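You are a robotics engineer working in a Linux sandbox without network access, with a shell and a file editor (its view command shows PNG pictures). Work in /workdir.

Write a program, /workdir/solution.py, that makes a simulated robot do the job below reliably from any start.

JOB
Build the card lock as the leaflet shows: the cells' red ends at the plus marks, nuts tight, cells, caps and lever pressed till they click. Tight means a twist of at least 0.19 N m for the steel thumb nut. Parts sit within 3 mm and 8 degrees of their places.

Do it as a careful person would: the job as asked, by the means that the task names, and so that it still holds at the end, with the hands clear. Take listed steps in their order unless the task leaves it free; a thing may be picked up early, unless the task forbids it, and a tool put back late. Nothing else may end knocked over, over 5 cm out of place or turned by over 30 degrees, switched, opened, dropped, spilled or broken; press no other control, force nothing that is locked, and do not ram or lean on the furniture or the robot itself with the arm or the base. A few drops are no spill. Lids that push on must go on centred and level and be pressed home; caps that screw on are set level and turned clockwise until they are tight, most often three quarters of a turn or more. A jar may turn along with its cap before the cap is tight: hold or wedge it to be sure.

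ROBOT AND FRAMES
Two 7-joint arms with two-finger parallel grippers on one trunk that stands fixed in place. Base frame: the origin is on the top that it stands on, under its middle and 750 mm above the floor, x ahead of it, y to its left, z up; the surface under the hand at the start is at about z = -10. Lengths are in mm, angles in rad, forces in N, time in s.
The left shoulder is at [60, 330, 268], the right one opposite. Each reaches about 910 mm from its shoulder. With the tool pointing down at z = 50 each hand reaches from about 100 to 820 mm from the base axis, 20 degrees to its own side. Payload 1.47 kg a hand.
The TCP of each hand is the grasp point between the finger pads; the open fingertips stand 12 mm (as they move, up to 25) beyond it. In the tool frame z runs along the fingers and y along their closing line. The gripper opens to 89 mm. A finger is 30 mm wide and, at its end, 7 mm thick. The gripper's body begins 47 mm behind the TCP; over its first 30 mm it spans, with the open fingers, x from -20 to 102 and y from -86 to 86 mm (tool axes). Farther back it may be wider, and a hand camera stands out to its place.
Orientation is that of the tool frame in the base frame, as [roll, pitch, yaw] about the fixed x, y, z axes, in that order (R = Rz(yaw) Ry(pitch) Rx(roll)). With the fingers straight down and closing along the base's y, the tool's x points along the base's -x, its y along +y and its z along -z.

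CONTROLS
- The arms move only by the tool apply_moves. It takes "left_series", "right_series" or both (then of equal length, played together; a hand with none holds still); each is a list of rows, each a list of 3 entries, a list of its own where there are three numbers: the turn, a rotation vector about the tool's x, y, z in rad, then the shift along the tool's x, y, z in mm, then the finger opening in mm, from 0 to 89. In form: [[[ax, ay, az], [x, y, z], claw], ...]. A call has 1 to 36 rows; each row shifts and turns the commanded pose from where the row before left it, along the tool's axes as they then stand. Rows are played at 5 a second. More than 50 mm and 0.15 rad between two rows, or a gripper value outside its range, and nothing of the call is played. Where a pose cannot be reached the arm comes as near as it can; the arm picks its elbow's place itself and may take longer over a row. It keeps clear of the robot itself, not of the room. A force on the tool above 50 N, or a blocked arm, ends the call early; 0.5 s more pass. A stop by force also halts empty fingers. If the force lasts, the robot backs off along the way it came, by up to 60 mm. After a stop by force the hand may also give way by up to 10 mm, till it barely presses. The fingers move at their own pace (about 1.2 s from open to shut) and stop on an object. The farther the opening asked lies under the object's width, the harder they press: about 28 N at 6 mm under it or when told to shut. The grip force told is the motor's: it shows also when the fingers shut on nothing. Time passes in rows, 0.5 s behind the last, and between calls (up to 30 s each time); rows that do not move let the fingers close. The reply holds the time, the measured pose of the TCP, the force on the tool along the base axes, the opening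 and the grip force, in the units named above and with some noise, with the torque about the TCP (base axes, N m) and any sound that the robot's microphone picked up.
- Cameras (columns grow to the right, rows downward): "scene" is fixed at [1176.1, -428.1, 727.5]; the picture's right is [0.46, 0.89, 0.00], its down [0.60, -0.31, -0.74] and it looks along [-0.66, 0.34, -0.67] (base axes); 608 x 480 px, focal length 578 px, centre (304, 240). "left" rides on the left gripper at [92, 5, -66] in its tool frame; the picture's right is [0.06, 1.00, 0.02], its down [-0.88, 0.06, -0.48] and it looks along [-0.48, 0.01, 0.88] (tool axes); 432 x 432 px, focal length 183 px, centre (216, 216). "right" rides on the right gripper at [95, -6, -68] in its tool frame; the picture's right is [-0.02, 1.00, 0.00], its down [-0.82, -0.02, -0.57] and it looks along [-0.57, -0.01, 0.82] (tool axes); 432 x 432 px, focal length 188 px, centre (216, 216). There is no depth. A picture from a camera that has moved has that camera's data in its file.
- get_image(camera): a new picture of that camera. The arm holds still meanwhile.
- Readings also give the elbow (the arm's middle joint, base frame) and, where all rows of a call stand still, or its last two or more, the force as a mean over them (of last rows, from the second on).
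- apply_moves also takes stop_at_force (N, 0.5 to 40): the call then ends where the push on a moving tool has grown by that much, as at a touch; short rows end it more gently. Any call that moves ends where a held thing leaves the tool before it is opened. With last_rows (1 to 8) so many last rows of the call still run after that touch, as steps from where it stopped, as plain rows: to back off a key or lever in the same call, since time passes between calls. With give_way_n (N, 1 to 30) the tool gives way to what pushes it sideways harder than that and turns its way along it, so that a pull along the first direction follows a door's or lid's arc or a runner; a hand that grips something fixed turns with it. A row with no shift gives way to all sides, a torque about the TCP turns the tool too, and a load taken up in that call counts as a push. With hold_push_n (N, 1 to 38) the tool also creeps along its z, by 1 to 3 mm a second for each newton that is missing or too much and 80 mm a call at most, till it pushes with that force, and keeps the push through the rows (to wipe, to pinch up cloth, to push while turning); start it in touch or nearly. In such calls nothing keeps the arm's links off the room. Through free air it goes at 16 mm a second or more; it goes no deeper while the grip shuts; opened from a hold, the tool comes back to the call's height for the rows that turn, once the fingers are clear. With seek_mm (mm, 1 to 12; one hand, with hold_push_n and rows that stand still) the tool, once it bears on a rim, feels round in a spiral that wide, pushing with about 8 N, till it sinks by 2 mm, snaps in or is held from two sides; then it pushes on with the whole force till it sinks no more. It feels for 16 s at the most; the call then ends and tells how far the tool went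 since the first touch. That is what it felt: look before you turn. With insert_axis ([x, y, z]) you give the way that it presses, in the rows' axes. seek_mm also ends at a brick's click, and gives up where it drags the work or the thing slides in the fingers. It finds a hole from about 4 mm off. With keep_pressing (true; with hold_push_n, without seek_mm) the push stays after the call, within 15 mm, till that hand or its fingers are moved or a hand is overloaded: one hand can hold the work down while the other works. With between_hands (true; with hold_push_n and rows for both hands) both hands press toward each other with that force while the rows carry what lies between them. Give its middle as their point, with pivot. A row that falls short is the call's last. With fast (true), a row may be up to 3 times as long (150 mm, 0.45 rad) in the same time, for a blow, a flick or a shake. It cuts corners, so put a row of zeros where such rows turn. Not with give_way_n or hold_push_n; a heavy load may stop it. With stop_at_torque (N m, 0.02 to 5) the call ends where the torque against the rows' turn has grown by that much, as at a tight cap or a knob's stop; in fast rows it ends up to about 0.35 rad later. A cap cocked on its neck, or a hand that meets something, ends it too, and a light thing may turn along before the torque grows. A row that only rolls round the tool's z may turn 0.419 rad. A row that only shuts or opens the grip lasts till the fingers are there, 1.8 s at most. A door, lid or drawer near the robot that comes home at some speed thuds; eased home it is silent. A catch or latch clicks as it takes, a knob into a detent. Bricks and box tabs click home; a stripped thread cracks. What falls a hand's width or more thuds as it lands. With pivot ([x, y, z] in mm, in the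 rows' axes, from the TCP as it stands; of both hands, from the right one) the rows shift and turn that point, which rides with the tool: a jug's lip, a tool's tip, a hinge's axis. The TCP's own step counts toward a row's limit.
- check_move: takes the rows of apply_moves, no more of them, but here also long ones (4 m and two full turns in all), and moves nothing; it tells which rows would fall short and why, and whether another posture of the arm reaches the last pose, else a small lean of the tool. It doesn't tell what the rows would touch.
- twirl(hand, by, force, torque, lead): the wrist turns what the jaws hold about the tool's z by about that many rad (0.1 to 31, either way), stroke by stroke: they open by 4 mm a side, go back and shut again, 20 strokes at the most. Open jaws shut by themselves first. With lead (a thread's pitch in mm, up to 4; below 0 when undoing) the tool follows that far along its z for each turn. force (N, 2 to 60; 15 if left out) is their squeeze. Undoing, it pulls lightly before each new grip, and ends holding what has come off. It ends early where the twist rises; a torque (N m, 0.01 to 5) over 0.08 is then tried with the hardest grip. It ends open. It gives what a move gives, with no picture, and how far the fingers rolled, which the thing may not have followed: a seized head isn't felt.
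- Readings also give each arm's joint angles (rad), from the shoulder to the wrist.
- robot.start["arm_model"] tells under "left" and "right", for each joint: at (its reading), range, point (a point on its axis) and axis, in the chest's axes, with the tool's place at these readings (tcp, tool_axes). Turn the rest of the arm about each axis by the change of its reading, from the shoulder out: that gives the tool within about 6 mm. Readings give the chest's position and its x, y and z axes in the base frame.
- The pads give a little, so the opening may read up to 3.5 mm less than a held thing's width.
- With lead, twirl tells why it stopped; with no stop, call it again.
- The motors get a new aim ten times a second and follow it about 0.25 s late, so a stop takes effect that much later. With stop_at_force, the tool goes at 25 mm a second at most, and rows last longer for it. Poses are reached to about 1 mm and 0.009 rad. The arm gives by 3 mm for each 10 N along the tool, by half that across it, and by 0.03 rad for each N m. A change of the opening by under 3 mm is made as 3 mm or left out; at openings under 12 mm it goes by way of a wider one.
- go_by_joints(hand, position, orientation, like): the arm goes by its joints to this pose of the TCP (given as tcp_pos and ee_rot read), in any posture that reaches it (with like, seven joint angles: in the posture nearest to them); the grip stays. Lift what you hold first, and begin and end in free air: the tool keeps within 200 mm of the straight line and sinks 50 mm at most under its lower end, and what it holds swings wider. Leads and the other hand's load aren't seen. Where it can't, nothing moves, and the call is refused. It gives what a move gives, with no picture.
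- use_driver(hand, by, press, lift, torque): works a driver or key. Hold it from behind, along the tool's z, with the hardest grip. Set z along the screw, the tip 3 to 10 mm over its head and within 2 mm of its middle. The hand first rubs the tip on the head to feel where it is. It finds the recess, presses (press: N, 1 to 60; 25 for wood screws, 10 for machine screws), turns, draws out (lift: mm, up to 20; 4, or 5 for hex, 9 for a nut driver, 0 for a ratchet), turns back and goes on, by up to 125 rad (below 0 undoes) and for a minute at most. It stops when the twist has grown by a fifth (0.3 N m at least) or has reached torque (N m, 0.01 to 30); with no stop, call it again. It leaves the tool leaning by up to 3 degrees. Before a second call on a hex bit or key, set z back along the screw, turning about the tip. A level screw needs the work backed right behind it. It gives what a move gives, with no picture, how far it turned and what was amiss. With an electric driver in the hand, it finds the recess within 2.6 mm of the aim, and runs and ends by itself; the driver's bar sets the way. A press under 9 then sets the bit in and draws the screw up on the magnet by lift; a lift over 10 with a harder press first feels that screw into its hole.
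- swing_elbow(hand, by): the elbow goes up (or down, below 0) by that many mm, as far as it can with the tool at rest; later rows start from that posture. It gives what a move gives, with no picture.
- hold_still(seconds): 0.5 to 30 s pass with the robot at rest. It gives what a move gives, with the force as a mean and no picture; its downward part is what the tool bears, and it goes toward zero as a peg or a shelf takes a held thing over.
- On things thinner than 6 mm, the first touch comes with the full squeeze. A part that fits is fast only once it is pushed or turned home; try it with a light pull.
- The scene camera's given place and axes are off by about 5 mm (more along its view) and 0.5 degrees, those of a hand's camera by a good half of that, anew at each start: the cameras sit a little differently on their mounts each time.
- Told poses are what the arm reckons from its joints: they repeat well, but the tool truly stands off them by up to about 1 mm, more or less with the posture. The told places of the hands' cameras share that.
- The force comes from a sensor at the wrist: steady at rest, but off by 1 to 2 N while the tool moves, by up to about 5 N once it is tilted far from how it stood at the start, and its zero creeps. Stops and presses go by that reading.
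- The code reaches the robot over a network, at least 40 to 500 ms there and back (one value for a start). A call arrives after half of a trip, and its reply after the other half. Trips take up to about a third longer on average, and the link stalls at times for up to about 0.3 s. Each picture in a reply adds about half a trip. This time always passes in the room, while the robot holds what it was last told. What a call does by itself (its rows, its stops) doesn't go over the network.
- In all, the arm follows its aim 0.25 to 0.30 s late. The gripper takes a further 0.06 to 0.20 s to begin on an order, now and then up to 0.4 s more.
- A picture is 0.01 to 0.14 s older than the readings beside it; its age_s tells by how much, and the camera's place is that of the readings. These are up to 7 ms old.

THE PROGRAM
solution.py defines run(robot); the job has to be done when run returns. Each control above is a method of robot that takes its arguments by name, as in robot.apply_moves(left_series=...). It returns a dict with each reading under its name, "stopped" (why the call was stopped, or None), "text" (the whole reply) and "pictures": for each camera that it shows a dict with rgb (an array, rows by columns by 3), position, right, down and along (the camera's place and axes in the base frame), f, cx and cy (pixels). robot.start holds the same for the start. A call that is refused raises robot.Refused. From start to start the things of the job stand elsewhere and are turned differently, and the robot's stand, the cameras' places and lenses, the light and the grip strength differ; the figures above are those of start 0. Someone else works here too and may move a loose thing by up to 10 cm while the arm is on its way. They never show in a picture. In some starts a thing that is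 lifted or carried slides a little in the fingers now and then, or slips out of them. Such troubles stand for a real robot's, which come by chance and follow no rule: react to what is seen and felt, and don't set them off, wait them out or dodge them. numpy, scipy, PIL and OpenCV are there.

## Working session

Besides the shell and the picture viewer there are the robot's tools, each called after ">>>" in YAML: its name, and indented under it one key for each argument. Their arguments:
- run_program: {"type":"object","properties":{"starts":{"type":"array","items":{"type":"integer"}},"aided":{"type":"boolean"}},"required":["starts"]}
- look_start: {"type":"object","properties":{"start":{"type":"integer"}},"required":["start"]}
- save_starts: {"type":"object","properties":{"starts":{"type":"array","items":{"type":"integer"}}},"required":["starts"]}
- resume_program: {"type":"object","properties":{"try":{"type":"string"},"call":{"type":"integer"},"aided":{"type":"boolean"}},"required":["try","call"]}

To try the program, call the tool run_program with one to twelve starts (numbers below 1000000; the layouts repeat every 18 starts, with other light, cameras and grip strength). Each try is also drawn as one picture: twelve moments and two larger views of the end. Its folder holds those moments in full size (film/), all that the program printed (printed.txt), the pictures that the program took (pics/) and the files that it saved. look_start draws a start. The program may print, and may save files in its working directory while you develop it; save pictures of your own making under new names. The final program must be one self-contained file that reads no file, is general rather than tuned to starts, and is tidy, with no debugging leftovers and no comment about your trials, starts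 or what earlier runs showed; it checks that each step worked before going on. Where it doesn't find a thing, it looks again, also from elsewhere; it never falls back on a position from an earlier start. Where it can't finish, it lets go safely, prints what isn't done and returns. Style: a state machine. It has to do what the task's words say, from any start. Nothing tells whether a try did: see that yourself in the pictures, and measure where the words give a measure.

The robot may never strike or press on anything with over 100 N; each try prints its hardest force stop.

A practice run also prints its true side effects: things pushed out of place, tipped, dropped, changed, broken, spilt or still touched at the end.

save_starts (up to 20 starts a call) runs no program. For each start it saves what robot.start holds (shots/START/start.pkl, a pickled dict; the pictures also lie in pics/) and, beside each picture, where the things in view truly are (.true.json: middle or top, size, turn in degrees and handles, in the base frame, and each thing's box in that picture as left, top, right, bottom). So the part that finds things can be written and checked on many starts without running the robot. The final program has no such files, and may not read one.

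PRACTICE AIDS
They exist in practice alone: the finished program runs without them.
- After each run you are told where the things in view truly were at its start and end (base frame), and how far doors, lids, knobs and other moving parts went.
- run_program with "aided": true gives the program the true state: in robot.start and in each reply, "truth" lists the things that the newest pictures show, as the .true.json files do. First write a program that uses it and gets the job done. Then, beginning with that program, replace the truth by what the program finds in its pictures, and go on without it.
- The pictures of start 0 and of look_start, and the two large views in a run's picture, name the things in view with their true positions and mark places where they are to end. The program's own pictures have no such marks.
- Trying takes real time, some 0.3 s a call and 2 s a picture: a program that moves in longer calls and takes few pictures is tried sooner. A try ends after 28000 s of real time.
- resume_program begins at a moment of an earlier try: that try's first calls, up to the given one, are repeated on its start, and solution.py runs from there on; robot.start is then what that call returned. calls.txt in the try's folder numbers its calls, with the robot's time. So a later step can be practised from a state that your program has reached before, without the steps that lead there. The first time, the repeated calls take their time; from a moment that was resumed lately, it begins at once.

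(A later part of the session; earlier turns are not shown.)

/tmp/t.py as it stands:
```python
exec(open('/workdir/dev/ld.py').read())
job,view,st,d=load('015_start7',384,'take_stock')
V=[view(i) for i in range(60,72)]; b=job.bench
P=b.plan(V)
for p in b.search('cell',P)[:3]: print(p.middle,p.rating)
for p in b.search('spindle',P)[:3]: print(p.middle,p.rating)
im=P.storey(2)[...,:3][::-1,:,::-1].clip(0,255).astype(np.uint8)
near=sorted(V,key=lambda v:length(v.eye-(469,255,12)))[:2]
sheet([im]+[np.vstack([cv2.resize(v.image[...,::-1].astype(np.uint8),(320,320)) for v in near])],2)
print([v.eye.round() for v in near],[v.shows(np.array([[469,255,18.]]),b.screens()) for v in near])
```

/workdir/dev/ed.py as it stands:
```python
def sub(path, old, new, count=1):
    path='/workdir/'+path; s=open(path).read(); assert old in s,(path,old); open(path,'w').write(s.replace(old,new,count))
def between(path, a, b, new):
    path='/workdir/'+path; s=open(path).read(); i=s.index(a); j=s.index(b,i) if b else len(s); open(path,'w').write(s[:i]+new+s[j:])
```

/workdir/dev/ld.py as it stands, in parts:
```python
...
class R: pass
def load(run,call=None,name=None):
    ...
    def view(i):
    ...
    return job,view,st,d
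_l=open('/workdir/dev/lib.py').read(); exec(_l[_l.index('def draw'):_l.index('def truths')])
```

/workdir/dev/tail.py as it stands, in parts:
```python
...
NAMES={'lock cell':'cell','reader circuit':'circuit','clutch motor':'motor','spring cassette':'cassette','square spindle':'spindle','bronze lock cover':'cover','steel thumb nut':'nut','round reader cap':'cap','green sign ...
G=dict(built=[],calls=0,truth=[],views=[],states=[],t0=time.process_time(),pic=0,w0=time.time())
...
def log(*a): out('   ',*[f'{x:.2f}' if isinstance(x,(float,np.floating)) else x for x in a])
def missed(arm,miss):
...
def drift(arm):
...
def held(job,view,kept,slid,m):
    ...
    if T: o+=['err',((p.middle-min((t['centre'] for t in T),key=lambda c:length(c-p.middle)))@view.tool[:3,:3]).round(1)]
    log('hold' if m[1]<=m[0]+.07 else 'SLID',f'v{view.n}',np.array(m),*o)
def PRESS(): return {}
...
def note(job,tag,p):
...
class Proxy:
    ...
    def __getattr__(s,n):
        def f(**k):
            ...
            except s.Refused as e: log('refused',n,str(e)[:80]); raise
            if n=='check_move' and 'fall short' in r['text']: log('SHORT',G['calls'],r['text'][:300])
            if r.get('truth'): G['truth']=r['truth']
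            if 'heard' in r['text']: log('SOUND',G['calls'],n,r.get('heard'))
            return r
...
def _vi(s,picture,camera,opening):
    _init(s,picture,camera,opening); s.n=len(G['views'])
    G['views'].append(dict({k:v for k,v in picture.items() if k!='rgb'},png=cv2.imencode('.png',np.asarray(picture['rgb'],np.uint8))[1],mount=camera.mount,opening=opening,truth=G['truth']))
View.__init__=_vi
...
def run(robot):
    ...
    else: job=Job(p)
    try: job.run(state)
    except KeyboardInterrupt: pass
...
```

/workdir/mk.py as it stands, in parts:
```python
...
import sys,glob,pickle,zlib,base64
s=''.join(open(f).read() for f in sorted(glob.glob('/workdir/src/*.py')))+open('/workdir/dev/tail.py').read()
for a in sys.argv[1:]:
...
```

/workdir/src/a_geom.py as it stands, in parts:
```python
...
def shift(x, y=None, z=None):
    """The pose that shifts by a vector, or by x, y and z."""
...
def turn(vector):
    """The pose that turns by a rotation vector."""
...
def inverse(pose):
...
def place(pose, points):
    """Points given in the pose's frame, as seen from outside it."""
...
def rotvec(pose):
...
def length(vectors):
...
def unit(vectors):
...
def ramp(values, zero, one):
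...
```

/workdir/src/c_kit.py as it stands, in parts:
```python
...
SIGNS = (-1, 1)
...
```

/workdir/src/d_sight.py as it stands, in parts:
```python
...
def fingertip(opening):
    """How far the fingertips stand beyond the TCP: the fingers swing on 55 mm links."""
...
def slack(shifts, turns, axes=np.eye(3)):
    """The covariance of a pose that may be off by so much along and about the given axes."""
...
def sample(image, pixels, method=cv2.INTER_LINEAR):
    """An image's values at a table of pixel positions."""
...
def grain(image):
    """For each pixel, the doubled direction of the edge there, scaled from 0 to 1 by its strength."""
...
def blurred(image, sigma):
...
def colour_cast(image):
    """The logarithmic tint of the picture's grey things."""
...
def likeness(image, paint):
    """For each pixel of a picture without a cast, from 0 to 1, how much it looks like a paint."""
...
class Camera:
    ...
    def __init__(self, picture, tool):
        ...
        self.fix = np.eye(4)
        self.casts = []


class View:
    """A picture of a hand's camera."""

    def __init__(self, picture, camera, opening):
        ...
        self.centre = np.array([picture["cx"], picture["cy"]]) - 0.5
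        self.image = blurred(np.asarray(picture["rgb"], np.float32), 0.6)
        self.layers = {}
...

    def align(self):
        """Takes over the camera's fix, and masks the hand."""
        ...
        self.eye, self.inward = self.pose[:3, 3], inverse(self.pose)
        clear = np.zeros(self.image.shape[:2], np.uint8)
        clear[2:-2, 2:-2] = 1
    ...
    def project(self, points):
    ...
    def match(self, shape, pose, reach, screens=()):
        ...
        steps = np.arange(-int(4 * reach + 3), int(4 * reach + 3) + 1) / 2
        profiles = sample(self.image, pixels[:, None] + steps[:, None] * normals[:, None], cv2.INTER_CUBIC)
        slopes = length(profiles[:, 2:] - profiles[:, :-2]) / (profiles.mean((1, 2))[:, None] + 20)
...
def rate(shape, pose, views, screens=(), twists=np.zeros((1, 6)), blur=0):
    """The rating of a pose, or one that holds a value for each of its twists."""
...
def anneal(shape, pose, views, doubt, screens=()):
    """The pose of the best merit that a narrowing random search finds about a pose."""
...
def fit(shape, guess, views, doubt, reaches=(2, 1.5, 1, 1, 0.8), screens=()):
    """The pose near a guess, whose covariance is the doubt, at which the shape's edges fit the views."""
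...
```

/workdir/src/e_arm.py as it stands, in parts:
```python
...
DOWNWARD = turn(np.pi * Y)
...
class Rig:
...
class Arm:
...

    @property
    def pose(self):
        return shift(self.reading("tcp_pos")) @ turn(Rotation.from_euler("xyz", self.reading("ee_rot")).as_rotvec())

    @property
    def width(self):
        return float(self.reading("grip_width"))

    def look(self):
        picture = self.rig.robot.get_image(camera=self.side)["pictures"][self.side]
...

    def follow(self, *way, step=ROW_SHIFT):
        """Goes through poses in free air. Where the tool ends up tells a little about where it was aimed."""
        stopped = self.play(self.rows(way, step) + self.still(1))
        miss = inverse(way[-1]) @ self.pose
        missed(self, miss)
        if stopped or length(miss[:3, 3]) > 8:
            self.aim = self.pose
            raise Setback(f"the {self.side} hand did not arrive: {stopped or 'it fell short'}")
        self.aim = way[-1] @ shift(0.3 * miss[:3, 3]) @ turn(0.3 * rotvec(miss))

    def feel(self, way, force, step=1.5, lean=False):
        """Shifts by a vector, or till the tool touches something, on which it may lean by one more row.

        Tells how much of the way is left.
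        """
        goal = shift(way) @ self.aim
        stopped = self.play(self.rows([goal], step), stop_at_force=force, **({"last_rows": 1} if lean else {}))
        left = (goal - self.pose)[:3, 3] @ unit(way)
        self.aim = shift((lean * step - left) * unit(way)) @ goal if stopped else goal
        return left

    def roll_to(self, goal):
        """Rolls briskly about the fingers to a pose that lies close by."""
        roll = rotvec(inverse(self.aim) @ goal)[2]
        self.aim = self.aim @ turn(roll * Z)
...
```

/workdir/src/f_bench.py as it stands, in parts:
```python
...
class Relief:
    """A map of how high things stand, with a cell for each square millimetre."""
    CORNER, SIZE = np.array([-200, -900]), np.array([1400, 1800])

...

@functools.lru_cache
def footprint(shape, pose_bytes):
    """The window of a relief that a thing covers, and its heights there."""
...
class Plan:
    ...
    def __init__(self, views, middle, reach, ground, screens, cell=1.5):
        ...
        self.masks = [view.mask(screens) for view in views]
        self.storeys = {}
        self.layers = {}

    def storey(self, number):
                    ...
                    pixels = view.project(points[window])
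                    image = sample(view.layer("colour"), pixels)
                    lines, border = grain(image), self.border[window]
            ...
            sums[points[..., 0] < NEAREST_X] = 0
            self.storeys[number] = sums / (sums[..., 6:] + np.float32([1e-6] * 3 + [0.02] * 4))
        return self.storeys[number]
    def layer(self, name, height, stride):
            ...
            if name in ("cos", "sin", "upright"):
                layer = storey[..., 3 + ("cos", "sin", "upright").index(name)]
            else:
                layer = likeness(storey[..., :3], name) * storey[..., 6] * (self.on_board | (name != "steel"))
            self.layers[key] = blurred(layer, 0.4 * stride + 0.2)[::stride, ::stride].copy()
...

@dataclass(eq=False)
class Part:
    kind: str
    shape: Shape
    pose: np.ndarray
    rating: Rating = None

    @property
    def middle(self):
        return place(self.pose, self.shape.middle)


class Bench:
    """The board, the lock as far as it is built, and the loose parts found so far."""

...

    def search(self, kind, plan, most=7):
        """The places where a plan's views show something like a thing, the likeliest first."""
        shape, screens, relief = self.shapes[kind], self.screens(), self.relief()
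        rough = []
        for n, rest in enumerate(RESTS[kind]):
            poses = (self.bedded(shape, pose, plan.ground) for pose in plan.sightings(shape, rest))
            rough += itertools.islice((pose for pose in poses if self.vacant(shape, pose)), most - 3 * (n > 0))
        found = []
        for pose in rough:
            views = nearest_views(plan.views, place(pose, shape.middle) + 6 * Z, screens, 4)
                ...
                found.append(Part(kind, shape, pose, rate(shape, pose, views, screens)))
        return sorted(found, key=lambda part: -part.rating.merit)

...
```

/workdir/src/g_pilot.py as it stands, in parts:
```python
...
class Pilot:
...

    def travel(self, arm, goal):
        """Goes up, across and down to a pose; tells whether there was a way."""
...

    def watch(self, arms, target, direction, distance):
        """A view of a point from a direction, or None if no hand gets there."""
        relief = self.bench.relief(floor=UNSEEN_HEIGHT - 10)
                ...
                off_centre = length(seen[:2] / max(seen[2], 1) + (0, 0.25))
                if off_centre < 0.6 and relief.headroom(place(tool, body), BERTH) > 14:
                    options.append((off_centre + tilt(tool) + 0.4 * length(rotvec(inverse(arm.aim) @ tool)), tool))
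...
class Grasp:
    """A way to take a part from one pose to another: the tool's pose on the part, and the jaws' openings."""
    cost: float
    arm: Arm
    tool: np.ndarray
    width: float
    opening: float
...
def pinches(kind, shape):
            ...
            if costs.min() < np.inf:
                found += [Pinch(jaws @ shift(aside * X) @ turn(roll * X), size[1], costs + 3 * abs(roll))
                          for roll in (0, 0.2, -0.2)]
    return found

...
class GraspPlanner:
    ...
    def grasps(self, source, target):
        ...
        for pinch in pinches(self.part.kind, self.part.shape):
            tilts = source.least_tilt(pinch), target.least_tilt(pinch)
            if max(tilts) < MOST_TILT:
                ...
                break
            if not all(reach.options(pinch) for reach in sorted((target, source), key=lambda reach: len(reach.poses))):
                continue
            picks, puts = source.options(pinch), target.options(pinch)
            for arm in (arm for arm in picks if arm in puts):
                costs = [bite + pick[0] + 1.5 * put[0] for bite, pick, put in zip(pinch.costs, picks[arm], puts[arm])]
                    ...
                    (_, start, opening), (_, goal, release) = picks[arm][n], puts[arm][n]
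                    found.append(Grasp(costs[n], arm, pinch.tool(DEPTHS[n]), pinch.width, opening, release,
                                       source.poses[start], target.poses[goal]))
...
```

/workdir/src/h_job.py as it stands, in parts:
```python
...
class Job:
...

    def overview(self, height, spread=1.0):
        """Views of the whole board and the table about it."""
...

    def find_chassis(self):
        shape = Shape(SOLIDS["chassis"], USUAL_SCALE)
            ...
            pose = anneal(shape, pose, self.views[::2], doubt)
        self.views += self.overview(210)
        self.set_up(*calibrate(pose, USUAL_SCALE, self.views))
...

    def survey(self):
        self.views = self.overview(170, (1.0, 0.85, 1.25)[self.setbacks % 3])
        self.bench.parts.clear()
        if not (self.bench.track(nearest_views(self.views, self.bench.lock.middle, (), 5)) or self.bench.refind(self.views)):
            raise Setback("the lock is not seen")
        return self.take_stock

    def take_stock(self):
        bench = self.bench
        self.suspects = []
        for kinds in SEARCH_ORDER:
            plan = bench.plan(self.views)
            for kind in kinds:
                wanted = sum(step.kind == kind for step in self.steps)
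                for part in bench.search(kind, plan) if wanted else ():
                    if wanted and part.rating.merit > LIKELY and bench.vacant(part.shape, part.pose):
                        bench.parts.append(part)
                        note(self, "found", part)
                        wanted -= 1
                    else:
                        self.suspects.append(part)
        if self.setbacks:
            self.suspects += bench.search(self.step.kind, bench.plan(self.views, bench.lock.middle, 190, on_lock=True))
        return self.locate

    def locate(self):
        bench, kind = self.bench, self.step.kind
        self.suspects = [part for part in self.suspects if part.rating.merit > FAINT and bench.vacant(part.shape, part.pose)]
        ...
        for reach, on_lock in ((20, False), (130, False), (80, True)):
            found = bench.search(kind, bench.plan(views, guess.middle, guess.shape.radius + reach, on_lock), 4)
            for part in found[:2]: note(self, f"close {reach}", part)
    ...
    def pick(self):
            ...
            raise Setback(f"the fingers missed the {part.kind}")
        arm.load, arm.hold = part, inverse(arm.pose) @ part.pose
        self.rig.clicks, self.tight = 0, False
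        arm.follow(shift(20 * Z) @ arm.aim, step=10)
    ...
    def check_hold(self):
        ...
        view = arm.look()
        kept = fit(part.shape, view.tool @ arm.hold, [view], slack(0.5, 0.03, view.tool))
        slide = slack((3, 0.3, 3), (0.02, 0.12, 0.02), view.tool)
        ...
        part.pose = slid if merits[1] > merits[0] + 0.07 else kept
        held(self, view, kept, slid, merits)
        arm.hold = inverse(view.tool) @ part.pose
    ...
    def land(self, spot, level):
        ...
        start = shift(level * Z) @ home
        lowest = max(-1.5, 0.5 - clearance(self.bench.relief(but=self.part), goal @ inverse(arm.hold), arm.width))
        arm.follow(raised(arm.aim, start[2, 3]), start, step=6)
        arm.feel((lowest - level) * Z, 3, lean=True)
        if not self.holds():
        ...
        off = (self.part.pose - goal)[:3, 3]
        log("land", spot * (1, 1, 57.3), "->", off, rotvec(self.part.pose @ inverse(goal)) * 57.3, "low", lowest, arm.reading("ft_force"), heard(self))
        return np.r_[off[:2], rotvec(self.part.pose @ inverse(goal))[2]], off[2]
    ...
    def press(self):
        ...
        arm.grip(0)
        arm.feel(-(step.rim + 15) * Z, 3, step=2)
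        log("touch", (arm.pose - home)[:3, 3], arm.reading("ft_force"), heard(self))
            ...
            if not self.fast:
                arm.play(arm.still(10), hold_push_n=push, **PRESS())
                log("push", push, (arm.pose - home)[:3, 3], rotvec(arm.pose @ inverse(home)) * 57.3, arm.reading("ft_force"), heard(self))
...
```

View /workdir/v/a.png

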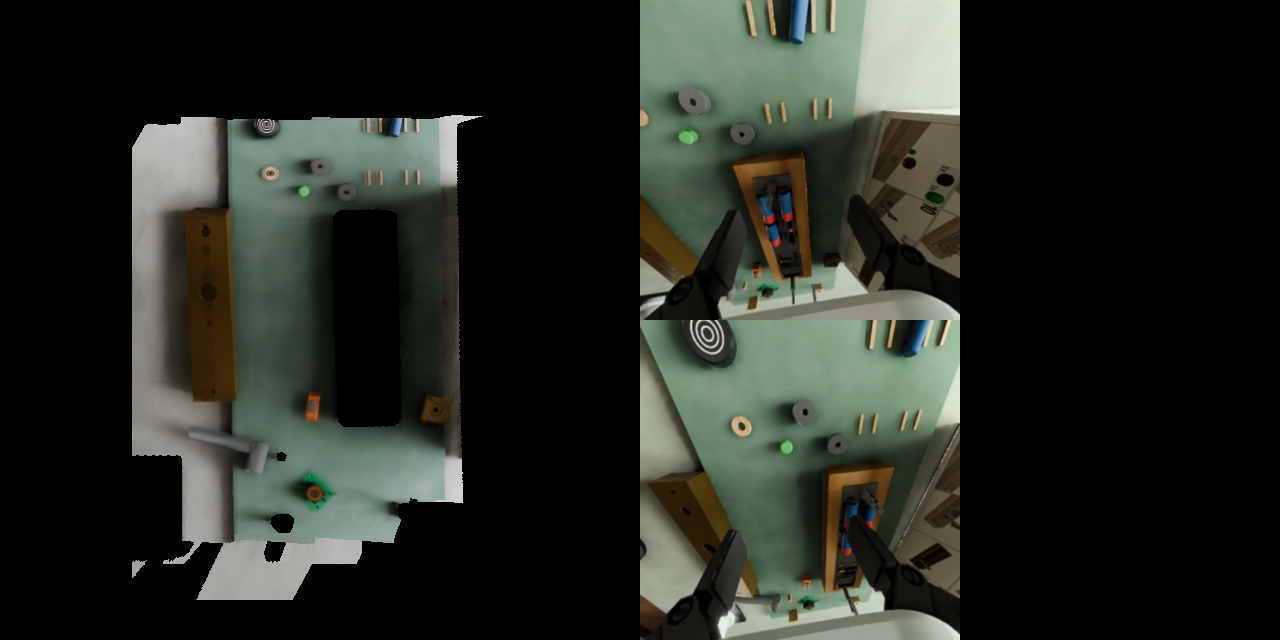

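```bash
cd /workdir && python - <<'EOF'
exec(open('dev/ed.py').read())
between('src/g_pilot.py','    def travel(self','    def watch(','''    def cross(self, arm, goal):
        """Goes up, across and down to a pose; tells whether there was a way."""
        way = self.route(arm, goal)
        if way is None or not arm.reaches(*way, goal):
            return False
        arm.parked = False
        for leg, step in ((way[:1], 30), (way[1:], ROW_SHIFT), ([goal], 12)):
            if rows_needed(arm.aim, leg[-1]) > 0.04:
                arm.follow(*leg, step=step)
        drift(arm)
        return True

    def travel(self, arm, goal):
        """Crosses to a pose, if need be after untwisting the arm; tells whether there was a way."""
        if self.posture(arm, goal) is None:
            return False
        self.park(self.rig.other(arm))
        if self.cross(arm, goal):
            return True
        if not arm.twisted:
            return False
        self.park(arm)
        return self.cross(arm, goal)

    def park(self, arm):
        """Takes a hand aside, where its arm has room to untwist."""
        if not arm.parked:
            side = np.sign(arm.chain.shoulder[1])
            rest = shift(arm.chain.shoulder + (190, side * 250, 60)) @ turn((np.pi + 0.9 * side) * Z) @ DOWNWARD
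            if not self.cross(arm, rest):
                arm.follow(raised(arm.aim, 200))
            if arm.twisted or rows_needed(arm.aim, rest) > 1:
                arm.jump(rest, arm.chain.solve(rest))
            arm.parked = True

''')
sub('src/e_arm.py','''    def look(self):''','''    @property
    def twisted(self):
        """Whether the upper arm has rolled far from the postures that the chain plans with."""
        return abs(self.reading("joint angles")[2]) > 0.6

    def look(self):''')
between('src/e_arm.py','    def follow(','    def roll_to','''    def follow(self, *way, step=ROW_SHIFT):
        """Goes through poses in free air. Where the tool ends up tells a little about where it was aimed."""
        stopped = self.play(self.rows(way, step) + self.still(1))
        miss = inverse(way[-1]) @ self.pose
        missed(self, miss)
        if stopped or length(miss[:3, 3]) > 12:
            self.aim = self.pose
            raise Setback(f"the {self.side} hand did not arrive: {stopped or 'it fell short'}")
        trust = 0.2 + 0.8 * ramp(length(miss[:3, 3]), 1, 4)
        self.aim = way[-1] @ shift(trust * miss[:3, 3]) @ turn(trust * rotvec(miss))

    def feel(self, way, force, step=1.5, lean=False):
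        """Shifts by a vector, or till the tool touches something, on which it may lean by one more row.

        Tells how much of the way is left.
        """
        goal = shift(way) @ self.aim
        stopped = self.play(self.rows([goal], step), stop_at_force=force, **({"last_rows": 1} if lean else {}))
        left = (goal - self.pose)[:3, 3] @ unit(way)
        leans = "a touch" in self.rig.reply["text"]
        self.aim = shift((leans * step - left) * unit(way)) @ goal if stopped or leans else goal
        return left

''')
# pinches: rolled only on the way in
between('src/g_pilot.py','@dataclass(eq=False)\nclass Pinch','@functools.lru_cache\ndef pinches','''@dataclass(eq=False)
class Pinch:
    """The jaws' frame on a part, its width there, and for each depth of the fingertips the cost of
    how little they hold. Jaws that come on askew square the part up as they shut."""
    jaws: np.ndarray
    width: float
    costs: np.ndarray
    squared: "Pinch" = None

    def tool(self, depth):
        return self.jaws @ shift((depth - fingertip(self.width)) * Z)


''')
sub('src/g_pilot.py','''                found += [Pinch(jaws @ shift(aside * X) @ turn(roll * X), size[1], costs + 3 * abs(roll))
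                          for roll in (0, 0.2, -0.2)]
''','''                square = Pinch(jaws @ shift(aside * X), size[1], costs)
                found += [Pinch(square.jaws @ turn(roll * X), size[1], costs + 3 * abs(roll), square)
                          for roll in ((0,) if kind == "lever" else (0, 0.2, -0.2))]
''')
sub('src/g_pilot.py','target.least_tilt(pinch)','target.least_tilt(pinch.squared)')
between('src/g_pilot.py','            if not all(reach.options','            for arm in (arm for arm in picks','''            if len(target.poses) <= len(source.poses) and not target.options(pinch.squared) or not source.options(pinch):
                continue
            picks, puts = source.options(pinch), target.options(pinch.squared)
''')
between('src/g_pilot.py','                    found.append(Grasp(','        return sorted(found','''                    found.append(Grasp(costs[n], arm, pinch.tool(DEPTHS[n]), pinch.squared.tool(DEPTHS[n]),
                                       pinch.width, opening, release, source.poses[start], target.poses[goal]))
''')
sub('src/g_pilot.py','''    """A way to take a part from one pose to another: the tool's pose on the part, and the jaws' openings."""
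    cost: float
    arm: Arm
    tool: np.ndarray
''','''    """A way to take a part from a start to a goal, with the tool's pose on it before and after the jaws shut."""
    cost: float
    arm: Arm
    tool: np.ndarray
    held: np.ndarray
''')
between('src/h_job.py','    def overview(','    def find_chassis','''    def overview(self, height):
        """Views that show each spot of the board, and of the table about it, twice from near by."""
        bench, views = self.bench, []
        middle = place(bench.pose, -70 * Y)
        spots = place(bench.pose, [(x, y, 15) for n, x in enumerate(range(-385, 386, 110))
                                   for y in range(-290, 151, 110)[::SIGNS[(n + self.setbacks) % 2]]])
        for arm in sorted(self.rig.arms, key=lambda arm: arm.parked):
            nearer = length(spots - arm.chain.shoulder) <= length(spots - self.rig.other(arm).chain.shoulder)
            for spot in spots[nearer & (spots[:, 0] > NEAREST_X + 40)]:
                if sum(length(view.eye - spot) < 1.45 * height for view in nearest_views(views, spot, (), 2)) < 2:
                    tries = (self.pilot.watch([arm], spot + inward * unit(middle - spot), Z, height, 0.35)
                             for inward in (40, 100, 160))
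                    views += itertools.islice(filter(None, tries), 1)
        return views

''')
sub('src/h_job.py','self.overview(210)','self.overview(190)')
sub('src/g_pilot.py','def watch(self, arms, target, direction, distance):\n        """A view of a point from a direction, or None if no hand gets there."""','def watch(self, arms, target, direction, distance, aslant=0.6):\n        """A view of a point from a direction, looking at most so much aslant, or None if no hand gets there."""')
sub('src/g_pilot.py','off_centre < 0.6','off_centre < aslant')
between('src/h_job.py','    def survey(','    def locate','''    def survey(self):
        self.views = self.overview((160, 190, 140)[self.setbacks % 3])
        if not (self.bench.track(nearest_views(self.views, self.bench.lock.middle, (), 5)) or self.bench.refind(self.views)):
            raise Setback("the lock is not seen")
        return self.take_stock

    def take_stock(self):
        bench = self.bench
        before, bench.parts = bench.parts, []
        self.suspects = list(before)
        for kinds in SEARCH_ORDER:
            plan = bench.plan(self.views)
            for kind in kinds:
                wanted = sum(step.kind == kind for step in self.steps)
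                hints = [part.pose for part in before if part.kind == kind]
                for part in bench.search(kind, plan, hints=hints) if wanted else ():
                    if wanted and part.rating.merit > LIKELY and bench.vacant(part.shape, part.pose):
                        bench.parts.append(part)
                        note(self, "found", part)
                        wanted -= 1
                    else:
                        self.suspects.append(part)
        if self.setbacks:
            self.suspects += bench.search(self.step.kind, bench.plan(self.views, bench.lock.middle, 190, on_lock=True))
        return self.locate

''')
sub('src/f_bench.py','def search(self, kind, plan, most=7):','def search(self, kind, plan, most=7, hints=()):')
sub('src/f_bench.py','        rough = []\n','        rough = list(hints)\n')
sub('src/h_job.py','guess.shape.radius + reach, on_lock), 4)','guess.shape.radius + reach, on_lock), 4, [guess.pose])')
sub('src/h_job.py','''        arm.load, arm.hold = part, inverse(arm.pose) @ part.pose
''','''        miss = inverse(arm.pose) @ part.pose @ grasp.tool
        grasp.held = grasp.held @ inverse(shift(miss[:3, 3] * (1, 0, 1)) @ turn(rotvec(miss) * Y))
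        arm.load, arm.hold = part, inverse(grasp.held)
''')
between('src/h_job.py','        kept = fit(','        held(self','''        kept = fit(part.shape, view.tool @ inverse(self.grasp.held), [view], slack(0.5, 0.01, view.tool))
        slide = slack((1, 0.3, 1), (0.01, 0.12, 0.01), view.tool) + slack((0, 0, 4), 0)
        slid = fit(part.shape, anneal(part.shape, kept, [view], slide), [view], slide / 9)
        merits = [rate(part.shape, pose, [view]).edges for pose in (kept, slid)]
        pixels = [view.project(place(pose, part.shape.edges)) for pose in (kept, slid)]
        part.pose = kept
        if merits[1] > merits[0] + 0.12 and length(pixels[1] - pixels[0]).mean() > 1.5:
            part.pose, self.grasp.held = slid, inverse(slid) @ view.tool
''')
sub('src/h_job.py','''        lowest = max(-1.5, 0.5 - clearance(self.bench.relief(but=self.part), goal @ inverse(arm.hold), arm.width))
''','')
sub('src/h_job.py','arm.feel((lowest - level) * Z, 3, lean=True)','arm.feel(-(level + 7) * Z, 3, lean=True)')
sub('src/h_job.py','"low", lowest, ','')
sub('src/h_job.py',', **PRESS()','')
sub('src/h_job.py','arm.feel(-(step.rim + 15) * Z, 3, step=2)','arm.feel(-(step.rim + 16) * Z, 3, step=2)')
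sub('dev/tail.py',"'hold' if m[1]<=m[0]+.07 else 'SLID'","'hold' if p.pose is kept else 'SLID'")
sub('dev/tail.py',"""            if 'heard' in""","""            for a in (G['job'].rig.arms if 'job' in G and r.get('truth') and 'left_tcp_pos' in r else ()):
                if a.load:
                    P=shift(r[a.side+'_tcp_pos'])@turn(Rotation.from_euler('xyz',r[a.side+'_ee_rot']).as_rotvec())
                    T=[place(inverse(P),t['centre']) for t in r['truth'] if NAMES.get(t['name'])==a.load.kind]
                    if T:
                        c=min(T,key=length); l=G.get('inhand')
                        if l and l[0] is a.load and length(c-l[1])>1.8: log('TRUE-SLIDE',G['calls'],n,l[1].round(1),'->',c.round(1),r[a.side+'_grip_width'])
                        G['inhand']=(a.load,c)
            if 'heard' in""")
sub('dev/tail.py',"    try: job.run(state)","    G['job']=job\n    try: job.run(state)")
sub('dev/tail.py',"r['text'][:300]","r['text'][:150]")
EOF
python mk.py
```

```text
(no output)
```

>>> run_program:
  starts: [0,6,8,9,13,17]
  aided: true

```text
start 0: the simulator could not run this start; take another

start 6: the simulator could not run this start; take another

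start 8: the simulator could not run this start; take another

start 9: the simulator could not run this start; take another

start 13: the simulator could not run this start; take another

start 17: the simulator could not run this start; take another
```

```bash
cd /workdir; ls runs | tail -8; ls -la runs/016* 2>/dev/null | head -30; df -h /workdir /tmp | cat; free -m
```

```text
015_start6
015_start7
016_start0
016_start13
016_start17
016_start6
016_start8
016_start9
runs/016_start0:
total 116
drwxr-xr-x  4 agent agent  4096 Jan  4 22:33 .
drwxr-xr-x 37 agent agent  4096 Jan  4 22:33 ..
drwxr-xr-x  2 agent agent  4096 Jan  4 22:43 .link
drwxr-xr-x  2 agent agent  4096 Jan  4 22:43 pics
-rw-r--r--  1 agent agent     0 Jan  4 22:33 printed.txt
-rw-r--r--  1 agent agent 99829 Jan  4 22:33 solution.py

runs/016_start13:
total 116
drwxr-xr-x  4 agent agent  4096 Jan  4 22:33 .
drwxr-xr-x 37 agent agent  4096 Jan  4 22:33 ..
drwxr-xr-x  2 agent agent  4096 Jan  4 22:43 .link
drwxr-xr-x  2 agent agent  4096 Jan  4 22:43 pics
-rw-r--r--  1 agent agent     0 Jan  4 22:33 printed.txt
-rw-r--r--  1 agent agent 99829 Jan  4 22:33 solution.py

runs/016_start17:
total 116
drwxr-xr-x  4 agent agent  4096 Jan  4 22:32 .
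drwxr-xr-x 37 agent agent  4096 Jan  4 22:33 ..
drwxr-xr-x  2 agent agent  4096 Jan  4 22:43 .link
drwxr-xr-x  2 agent agent  4096 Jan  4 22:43 pics
-rw-r--r--  1 agent agent     0 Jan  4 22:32 printed.txt
-rw-r--r--  1 agent agent 99829 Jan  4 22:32 solution.py

runs/016_start6:
total 116
drwxr-xr-x  4 agent agent  4096 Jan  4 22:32 .
Filesystem      Size  Used Avail Use% Mounted on
/dev/vda        252G  2.7G   79G   4% /
/dev/vda        252G  2.7G   79G   4% /
               total        used        free      shared  buff/cache   available
Mem:            3984         319        3718          13         140        3665
Swap:              0           0           0
```

```bash
cd /workdir && rm -rf runs/016_* runs/012_start17/pics && python - <<'EOF'
exec(open('dev/ed.py').read())
between('src/d_sight.py','        self.image = blurred(np.asarray','    def align','''        self.rgb = np.asarray(picture["rgb"], np.uint8)
        camera.casts.append(colour_cast(self.layer("image")))
        self.align()

    @functools.lru_cache(maxsize=48)
    def layer(self, name, blur=0):
        """The picture itself, its grain, its colour without the cast, or its likeness to a paint."""
        if blur:
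            return blurred(self.layer(name, 0), blur)
        if name == "image":
            return blurred(self.rgb.astype(np.float32), 0.6)
        if name == "grain":
            return grain(self.layer("image"))
        colour = self.layer("image") / self.camera.tint
        return colour if name == "colour" else likeness(colour, name)

''')
sub('src/d_sight.py','''        self.casts = []
''','''        self.casts = []

    @property
    def tint(self):
        return np.exp(np.median(self.casts, axis=0)).astype(np.float32)
''')
sub('src/d_sight.py','''        colour = self.layer("image") / self.camera.tint
        return colour if name == "colour" else likeness(colour, name)''','''        return likeness(self.layer("image") / self.camera.tint, name)''')
sub('src/d_sight.py','its grain, its colour without the cast, or','its grain, or')
sub('src/d_sight.py','np.zeros(self.image.shape[:2]','np.zeros(self.rgb.shape[:2]')
sub('src/d_sight.py','sample(self.image,','sample(self.layer("image"),')
sub('src/f_bench.py','image = sample(view.layer("colour"), pixels)','image = sample(blurred(view.rgb, 0.6), pixels) / view.camera.tint')
sub('src/f_bench.py','''            self.storeys[number] = sums / (sums[..., 6:] + np.float32([1e-6] * 3 + [0.02] * 4))''','''            sums /= sums[..., 6:] + np.float32([1e-6] * 3 + [0.02] * 4)
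            self.storeys[number] = sums.astype(np.float16)''')
sub('src/f_bench.py','''                layer = storey[..., 3 + ("cos", "sin", "upright").index(name)]
            else:
                layer = likeness(storey[..., :3], name) *''','''                layer = np.float32(storey[..., 3 + ("cos", "sin", "upright").index(name)])
            else:
                layer = likeness(np.float32(storey[..., :3]), name) *''')
sub('src/f_bench.py','np.array([-200, -900]), np.array([1400, 1800])','np.array([-100, -750]), np.array([1200, 1500])')
sub('dev/lib.py','v.image[...,::-1]',"v.layer('image')[...,::-1]")
sub('dev/tail.py',"cv2.imencode('.png',np.asarray(picture['rgb'],np.uint8))[1]","cv2.imencode('.jpg',np.asarray(picture['rgb'],np.uint8),[1,98,cv2.IMWRITE_JPEG_SAMPLING_FACTOR,cv2.IMWRITE_JPEG_SAMPLING_FACTOR_444])[1]")
EOF
python mk.py; sed -i '/v.layers/d' /tmp/t.py; OMP_NUM_THREADS=1 python /tmp/t.py
```

```text
import 89 MB now 89 cpu 0
load 136 MB now 135 cpu 1
views 203 MB now 203 cpu 1
stock 399 MB now 399 cpu 53
relief 399 MB now 399 cpu 53
```

```bash
cd /workdir && python - <<'EOF'
exec(open('dev/ed.py').read())
sub('src/f_bench.py','''        self.storeys = {}
        self.layers = {}
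''','''        self.storeys, self.layers = {}, {}
''')
sub('src/f_bench.py','''        found = []
        for pose in rough:''','''        plan.layers.clear()
        found = []
        for pose in rough:''')
sub('src/d_sight.py','maxsize=48','maxsize=40')
EOF
python mk.py; OMP_NUM_THREADS=1 python /tmp/t.py
```

```text
import 89 MB now 89 cpu 0
load 136 MB now 135 cpu 1
views 203 MB now 203 cpu 1
stock 356 MB now 308 cpu 56
relief 356 MB now 308 cpu 56
```

>>> run_program:
  starts: [0,6,8,9,13,17]
  aided: true

```text
start 0: the program ran to its end; ended at 654 s after 378 calls; force stops 0; side effects: lk circuit is still touched; picture: runs/017_start0/film.png
truly, at the start (base frame, mm): spring cassette middle [290.0, -158.0, 10.0], turned 70.0 degrees; square spindle middle [859.0, 107.0, 28.0], turned -176.0 degrees; clutch motor middle [502.0, 132.0, 13.0], turned 29.0 degrees; reader circuit middle [829.0, 37.0, 10.0], turned 35.0 degrees; bronze lock cover middle [618.0, -135.0, 17.0], turned 155.0 degrees; lock cell middle [268.0, 76.0, 9.0], turned 11.0 degrees; lock cell middle [337.0, 106.0, 9.0], turned 180.0 degrees; lock cell middle [274.0, 43.0, 9.0], turned -177.0 degrees; lock cell middle [357.0, 47.0, 9.0], turned -177.0 degrees; steel thumb nut middle [306.0, -28.0, 10.0], turned -69.0 degrees; steel thumb nut middle [363.0, -18.0, 10.0], turned -21.0 degrees; round reader cap middle [632.0, 140.0, 9.0], turned 72.0 degrees; green signal lens middle [384.0, -151.0, 9.0], turned -6.0 degrees; door lever middle [862.0, -80.0, 13.0], turned -55.0 degrees; lock chassis middle [568.0, 45.0, 40.0], turned 3.0 degrees; card lock leaflet middle [581.0, 300.0, 120.0], turned 3.0 degrees
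truly, at the end (base frame, mm): spring cassette middle [290.0, -158.0, 10.0], turned 70.0 degrees; square spindle middle [859.0, 107.0, 28.0], turned -176.0 degrees; clutch motor middle [554.0, 119.0, 13.0], turned 30.0 degrees; reader circuit middle [588.0, 45.0, 56.0], turned 1.0 degrees; bronze lock cover middle [618.0, -135.0, 17.0], turned 155.0 degrees; lock cell middle [529.0, 30.0, 43.0], turned 3.0 degrees; lock cell middle [473.0, 53.0, 44.0], turned 3.0 degrees; lock cell middle [528.0, 56.0, 43.0], turned 3.0 degrees; lock cell middle [474.0, 27.0, 44.0], turned 3.0 degrees; steel thumb nut middle [306.0, -28.0, 10.0], turned -69.0 degrees; steel thumb nut middle [363.0, -18.0, 10.0], turned -21.0 degrees; round reader cap middle [632.0, 140.0, 9.0], turned 72.0 degrees; green signal lens middle [385.0, -151.0, 9.0], turned -6.0 degrees; door lever middle [862.0, -80.0, 13.0], turned -55.0 degrees; lock chassis middle [568.0, 45.0, 40.0], turned 3.0 degrees; card lock board middle [571.0, 1.0, 10.0], turned 3.0 degrees
[378] Setback: the circuit does not go into its seat.
[378] Setback: there is no way for the circuit.
[378] Setback: there is no way for the circuit.
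[378] Setback: there is no way for the circuit.
[378] Setback: there is no way for the circuit.
[378] Not done: circuit, motor, cassette, spindle, cover, nut, nut, cap, lens, lever
[378] END left 10 t 653.6

start 6: the program ran to its end; ended at 1913 s after 1112 calls; force stops 1, the hardest at 62 N; side effects: lk cover is still touched; picture: runs/017_start6/film.png
truly, at the start (base frame, mm): spring cassette middle [281.0, 323.0, 10.0], turned 74.0 degrees; square spindle middle [406.0, -284.0, 28.0], turned -121.0 degrees; clutch motor middle [468.0, -72.0, 13.0], turned 99.0 degrees; reader circuit middle [283.0, -334.0, 10.0], turned -33.0 degrees; bronze lock cover middle [255.0, 14.0, 17.0], turned -110.0 degrees; lock cell middle [469.0, 289.0, 9.0], turned 70.0 degrees; lock cell middle [457.0, 190.0, 9.0], turned -90.0 degrees; lock cell middle [428.0, 281.0, 9.0], turned 84.0 degrees; lock cell middle [395.0, 191.0, 9.0], turned -102.0 degrees; steel thumb nut middle [387.0, 328.0, 10.0], turned -16.0 degrees; steel thumb nut middle [330.0, 242.0, 10.0], turned -125.0 degrees; round reader cap middle [472.0, -184.0, 9.0], turned 102.0 degrees; green signal lens middle [147.0, -46.0, -2.0], turned -79.0 degrees; door lever middle [245.0, -258.0, 13.0], turned -33.0 degrees; lock chassis middle [382.0, -9.0, 40.0], turned -96.0 degrees; card lock board middle [339.0, -4.0, 10.0], turned -96.0 degrees
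truly, at the end (base frame, mm): spring cassette middle [352.0, -89.0, 42.0], turned 178.0 degrees; square spindle middle [352.0, -89.0, 60.0], turned -2.0 degrees; clutch motor middle [353.0, -53.0, 45.0], turned 88.0 degrees; reader circuit middle [354.0, -11.0, 46.0], turned 88.0 degrees; bronze lock cover middle [353.0, 8.0, 115.0], turned -92.0 degrees; lock cell middle [342.0, 48.0, 43.0], turned -90.0 degrees; lock cell middle [370.0, 102.0, 44.0], turned -92.0 degrees; lock cell middle [369.0, 47.0, 44.0], turned -92.0 degrees; lock cell middle [344.0, 102.0, 44.0], turned -92.0 degrees; steel thumb nut middle [332.0, 345.0, 10.0], turned -11.0 degrees; steel thumb nut middle [282.0, 254.0, 10.0], turned -121.0 degrees; round reader cap middle [458.0, -159.0, 9.0], turned 107.0 degrees; green signal lens middle [140.0, -45.0, -2.0], turned -81.0 degrees; door lever middle [238.0, -251.0, 13.0], turned -29.0 degrees; lock chassis middle [354.0, 8.0, 40.0], turned -92.0 degrees; card lock board middle [310.0, 10.0, 10.0], turned -92.0 degrees
[171] Setback: the right hand did not arrive: stopped in row 25 (right hand): the force on the tool passed its limit at 62 N (the readings are from after th
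[245] Setback: the cell is not where it was seen.
[693] Setback: the lock is not where it was.
[780] Setback: the lock is not where it was.
[913] Setback: the lock is not where it was.
[1016] Setback: the lock is not where it was.
[1112] Setback: the lock is not where it was.
[1112] Not done: cover, nut, nut, cap, lens, lever
[1112] END left 6 t 1912.2

start 8: the program ran to its end; ended at 1477 s after 938 calls; force stops 0; side effects: lk cover is still touched; picture: runs/017_start8/film.png
truly, at the start (base frame, mm): spring cassette middle [385.0, -224.0, 13.0], turned 105.0 degrees; square spindle middle [473.0, -277.0, 30.0], turned 4.0 degrees; clutch motor middle [364.0, -181.0, 15.0], turned 63.0 degrees; reader circuit middle [317.0, -281.0, 13.0], turned 20.0 degrees; bronze lock cover middle [288.0, 99.0, 19.0], turned -90.0 degrees; lock cell middle [485.0, 267.0, 12.0], turned 84.0 degrees; lock cell middle [482.0, 180.0, 12.0], turned -91.0 degrees; lock cell middle [454.0, 289.0, 12.0], turned 76.0 degrees; lock cell middle [443.0, 195.0, 12.0], turned 86.0 degrees; steel thumb nut middle [383.0, 234.0, 12.0], turned 86.0 degrees; steel thumb nut middle [360.0, 207.0, 12.0], turned 92.0 degrees; round reader cap middle [260.0, 370.0, 1.0], turned -22.0 degrees; green signal lens middle [194.0, 12.0, 1.0], turned 69.0 degrees; door lever middle [192.0, -261.0, 10.0], turned 123.0 degrees; lock chassis middle [416.0, -5.0, 41.0], turned -94.0 degrees; card lock board middle [374.0, -2.0, 12.0], turned -94.0 degrees
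truly, at the end (base frame, mm): spring cassette middle [409.0, -99.0, 44.0], turned -4.0 degrees; square spindle middle [409.0, -98.0, 61.0], turned 86.0 degrees; clutch motor middle [412.0, -64.0, 46.0], turned -94.0 degrees; reader circuit middle [415.0, -24.0, 48.0], turned -94.0 degrees; bronze lock cover middle [417.0, -6.0, 113.0], turned -94.0 degrees; lock cell middle [435.0, 84.0, 45.0], turned -94.0 degrees; lock cell middle [431.0, 31.0, 45.0], turned -94.0 degrees; lock cell middle [410.0, 86.0, 45.0], turned -95.0 degrees; steel thumb nut middle [383.0, 234.0, 12.0], turned 86.0 degrees; steel thumb nut middle [360.0, 207.0, 12.0], turned 92.0 degrees; round reader cap middle [260.0, 370.0, 1.0], turned -22.0 degrees; green signal lens middle [194.0, 12.0, 1.0], turned 69.0 degrees; door lever middle [192.0, -261.0, 10.0], turned 123.0 degrees; lock chassis middle [416.0, -5.0, 41.0], turned -94.0 degrees; card lock board middle [374.0, -2.0, 12.0], turned -94.0 degrees; card lock leaflet middle [658.0, 13.0, 118.0], turned -94.0 degrees
[514] Setback: the lock is not where it was.
[604] Setback: the lock is not where it was.
[728] Setback: the lock is not where it was.
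[851] Setback: the right hand did not arrive: stopped in row 3 (right hand): the held thing left the tool; the commanded pose is now the measured one.
[938] Setback: the lock is not where it was.
[938] Not done: cover, nut, nut, cap, lens, lever
[938] END left 6 t 1477.2

start 9: the program ran to its end; ended at 1803 s after 1176 calls; force stops 0; side effects: none; picture: runs/017_start9/film.png
truly, at the start (base frame, mm): spring cassette middle [500.0, -23.0, 17.0], turned 72.0 degrees; square spindle middle [434.0, -229.0, 34.0], turned -69.0 degrees; clutch motor middle [315.0, 19.0, 19.0], turned 41.0 degrees; reader circuit middle [359.0, -268.0, 17.0], turned -120.0 degrees; bronze lock cover middle [205.0, 184.0, 23.0], turned 81.0 degrees; lock cell middle [489.0, 322.0, 16.0], turned 85.0 degrees; lock cell middle [483.0, 230.0, 16.0], turned -99.0 degrees; lock cell middle [417.0, 347.0, 16.0], turned 81.0 degrees; lock cell middle [410.0, 259.0, 16.0], turned 84.0 degrees; steel thumb nut middle [343.0, 333.0, 16.0], turned -141.0 degrees; steel thumb nut middle [344.0, 250.0, 16.0], turned 138.0 degrees; round reader cap middle [300.0, 404.0, 7.0], turned -170.0 degrees; green signal lens middle [163.0, 22.0, 4.0], turned -142.0 degrees; door lever middle [152.0, -189.0, 14.0], turned -158.0 degrees; card lock leaflet middle [649.0, -19.0, 126.0], turned -95.0 degrees; lock chassis middle [394.0, 41.0, 46.0], turned -95.0 degrees
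truly, at the end (base frame, mm): spring cassette middle [386.0, -55.0, 48.0], turned 85.0 degrees; square spindle middle [379.0, -46.0, 60.0], turned -77.0 degrees; clutch motor middle [389.0, -20.0, 51.0], turned 84.0 degrees; reader circuit middle [392.0, 22.0, 52.0], turned 85.0 degrees; bronze lock cover middle [205.0, 184.0, 23.0], turned 81.0 degrees; lock cell middle [385.0, 80.0, 50.0], turned -95.0 degrees; lock cell middle [389.0, 134.0, 50.0], turned -95.0 degrees; lock cell middle [410.0, 78.0, 50.0], turned -95.0 degrees; lock cell middle [415.0, 131.0, 50.0], turned -95.0 degrees; steel thumb nut middle [343.0, 333.0, 16.0], turned -141.0 degrees; steel thumb nut middle [344.0, 250.0, 16.0], turned 138.0 degrees; green signal lens middle [163.0, 22.0, 4.0], turned -142.0 degrees; door lever middle [152.0, -189.0, 14.0], turned -158.0 degrees; card lock board middle [351.0, 45.0, 16.0], turned -95.0 degrees; lock chassis middle [394.0, 41.0, 46.0], turned -95.0 degrees
[103] Setback: there is no grasp on the cell.
[629] Setback: the spindle does not go into its seat.
[785] Setback: the spindle does not go into its seat.
[931] Setback: the spindle is not where it was seen.
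[1026] Setback: the spindle is not where it was seen.
[1176] Setback: the spindle is not where it was seen.
[1176] Not done: spindle, cover, nut, nut, cap, lens, lever
[1176] END left 7 t 1802.8

start 13: the program ran to its end; ended at 787 s after 506 calls; force stops 0; side effects: lk cover is still touched; picture: runs/017_start13/film.png
truly, at the start (base frame, mm): spring cassette middle [492.0, -235.0, 18.0], turned -3.0 degrees; square spindle middle [468.0, -311.0, 34.0], turned -28.0 degrees; clutch motor middle [489.0, -79.0, 20.0], turned 95.0 degrees; reader circuit middle [373.0, -357.0, 13.0], turned -135.0 degrees; bronze lock cover middle [188.0, -163.0, 19.0], turned -93.0 degrees; lock cell middle [485.0, 259.0, 17.0], turned 79.0 degrees; lock cell middle [452.0, 195.0, 17.0], turned -87.0 degrees; lock cell middle [395.0, 248.0, 17.0], turned 97.0 degrees; lock cell middle [413.0, 188.0, 17.0], turned -84.0 degrees; steel thumb nut middle [359.0, 324.0, 10.0], turned 39.0 degrees; steel thumb nut middle [363.0, 203.0, 17.0], turned 29.0 degrees; round reader cap middle [296.0, 347.0, 6.0], turned 57.0 degrees; green signal lens middle [283.0, 149.0, 17.0], turned 114.0 degrees; door lever middle [288.0, -269.0, 20.0], turned 154.0 degrees; lock chassis middle [408.0, -11.0, 46.0], turned -88.0 degrees; card lock board middle [366.0, -13.0, 17.0], turned -88.0 degrees
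truly, at the end (base frame, mm): spring cassette middle [412.0, -105.0, 48.0], turned 4.0 degrees; square spindle middle [412.0, -105.0, 65.0], turned 4.0 degrees; clutch motor middle [410.0, -71.0, 51.0], turned -86.0 degrees; reader circuit middle [384.0, -30.0, 51.0], turned -35.0 degrees; bronze lock cover middle [403.0, -12.0, 121.0], turned -85.0 degrees; lock cell middle [415.0, 26.0, 49.0], turned -86.0 degrees; lock cell middle [411.0, 77.0, 49.0], turned -85.0 degrees; lock cell middle [386.0, 75.0, 49.0], turned -85.0 degrees; lock cell middle [390.0, 24.0, 49.0], turned -85.0 degrees; steel thumb nut middle [359.0, 324.0, 10.0], turned 39.0 degrees; steel thumb nut middle [364.0, 204.0, 17.0], turned 30.0 degrees; round reader cap middle [296.0, 347.0, 6.0], turned 57.0 degrees; green signal lens middle [284.0, 149.0, 17.0], turned 114.0 degrees; door lever middle [290.0, -269.0, 20.0], turned 154.0 degrees; lock chassis middle [405.0, -12.0, 46.0], turned -86.0 degrees; card lock board middle [368.0, -12.0, 17.0], turned -88.0 degrees
[506] Setback: the lock is not where it was.
[506] Setback: there is no way for the cover.
[506] Setback: there is no way for the cover.
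[506] Setback: there is no way for the cover.
[506] Setback: there is no way for the cover.
[506] Not done: cover, nut, nut, cap, lens, lever
[506] END left 6 t 786.4

start 17: the program ran to its end; ended at 1518 s after 956 calls; force stops 0; side effects: lk cover is still touched; picture: runs/017_start17/film.png
truly, at the start (base frame, mm): spring cassette middle [389.0, -228.0, 10.0], turned 41.0 degrees; square spindle middle [420.0, -335.0, 27.0], turned -24.0 degrees; clutch motor middle [498.0, 3.0, 13.0], turned -63.0 degrees; reader circuit middle [315.0, -316.0, 10.0], turned 30.0 degrees; bronze lock cover middle [190.0, -69.0, 15.0], turned -85.0 degrees; lock cell middle [525.0, 236.0, 9.0], turned 90.0 degrees; lock cell middle [498.0, 162.0, 9.0], turned -95.0 degrees; lock cell middle [465.0, 239.0, 9.0], turned 83.0 degrees; lock cell middle [441.0, 168.0, 9.0], turned 82.0 degrees; steel thumb nut middle [431.0, 294.0, 10.0], turned -9.0 degrees; steel thumb nut middle [370.0, 208.0, 10.0], turned 106.0 degrees; round reader cap middle [305.0, 332.0, -3.0], turned 125.0 degrees; green signal lens middle [332.0, 227.0, 9.0], turned 63.0 degrees; door lever middle [255.0, -274.0, 25.0], turned -5.0 degrees; lock chassis middle [408.0, -38.0, 40.0], turned -95.0 degrees; card lock leaflet middle [656.0, -58.0, 124.0], turned -99.0 degrees
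truly, at the end (base frame, mm): spring cassette middle [399.0, -134.0, 42.0], turned 85.0 degrees; square spindle middle [399.0, -134.0, 59.0], turned 84.0 degrees; clutch motor middle [402.0, -98.0, 45.0], turned 84.0 degrees; reader circuit middle [406.0, -57.0, 46.0], turned -96.0 degrees; bronze lock cover middle [407.0, -37.0, 113.0], turned -96.0 degrees; lock cell middle [424.0, -1.0, 43.0], turned -95.0 degrees; lock cell middle [404.0, 56.0, 43.0], turned -95.0 degrees; lock cell middle [430.0, 53.0, 43.0], turned -95.0 degrees; lock cell middle [398.0, 2.0, 43.0], turned -96.0 degrees; steel thumb nut middle [370.0, 208.0, 10.0], turned 106.0 degrees; round reader cap middle [305.0, 332.0, -3.0], turned 125.0 degrees; green signal lens middle [332.0, 227.0, 9.0], turned 63.0 degrees; door lever middle [255.0, -274.0, 25.0], turned -5.0 degrees; lock chassis middle [408.0, -38.0, 40.0], turned -95.0 degrees; card lock board middle [365.0, -34.0, 10.0], turned -95.0 degrees; card lock leaflet middle [656.0, -58.0, 124.0], turned -99.0 degrees
[512] Setback: the lock is not where it was.
[619] Setback: the lock is not where it was.
[740] Setback: the cover is not where it was seen.
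[841] Setback: the lock is not where it was.
[956] Setback: the lock is not where it was.
[956] Not done: cover, nut, nut, cap, lens, lever
[956] END left 6 t 1517.7
```

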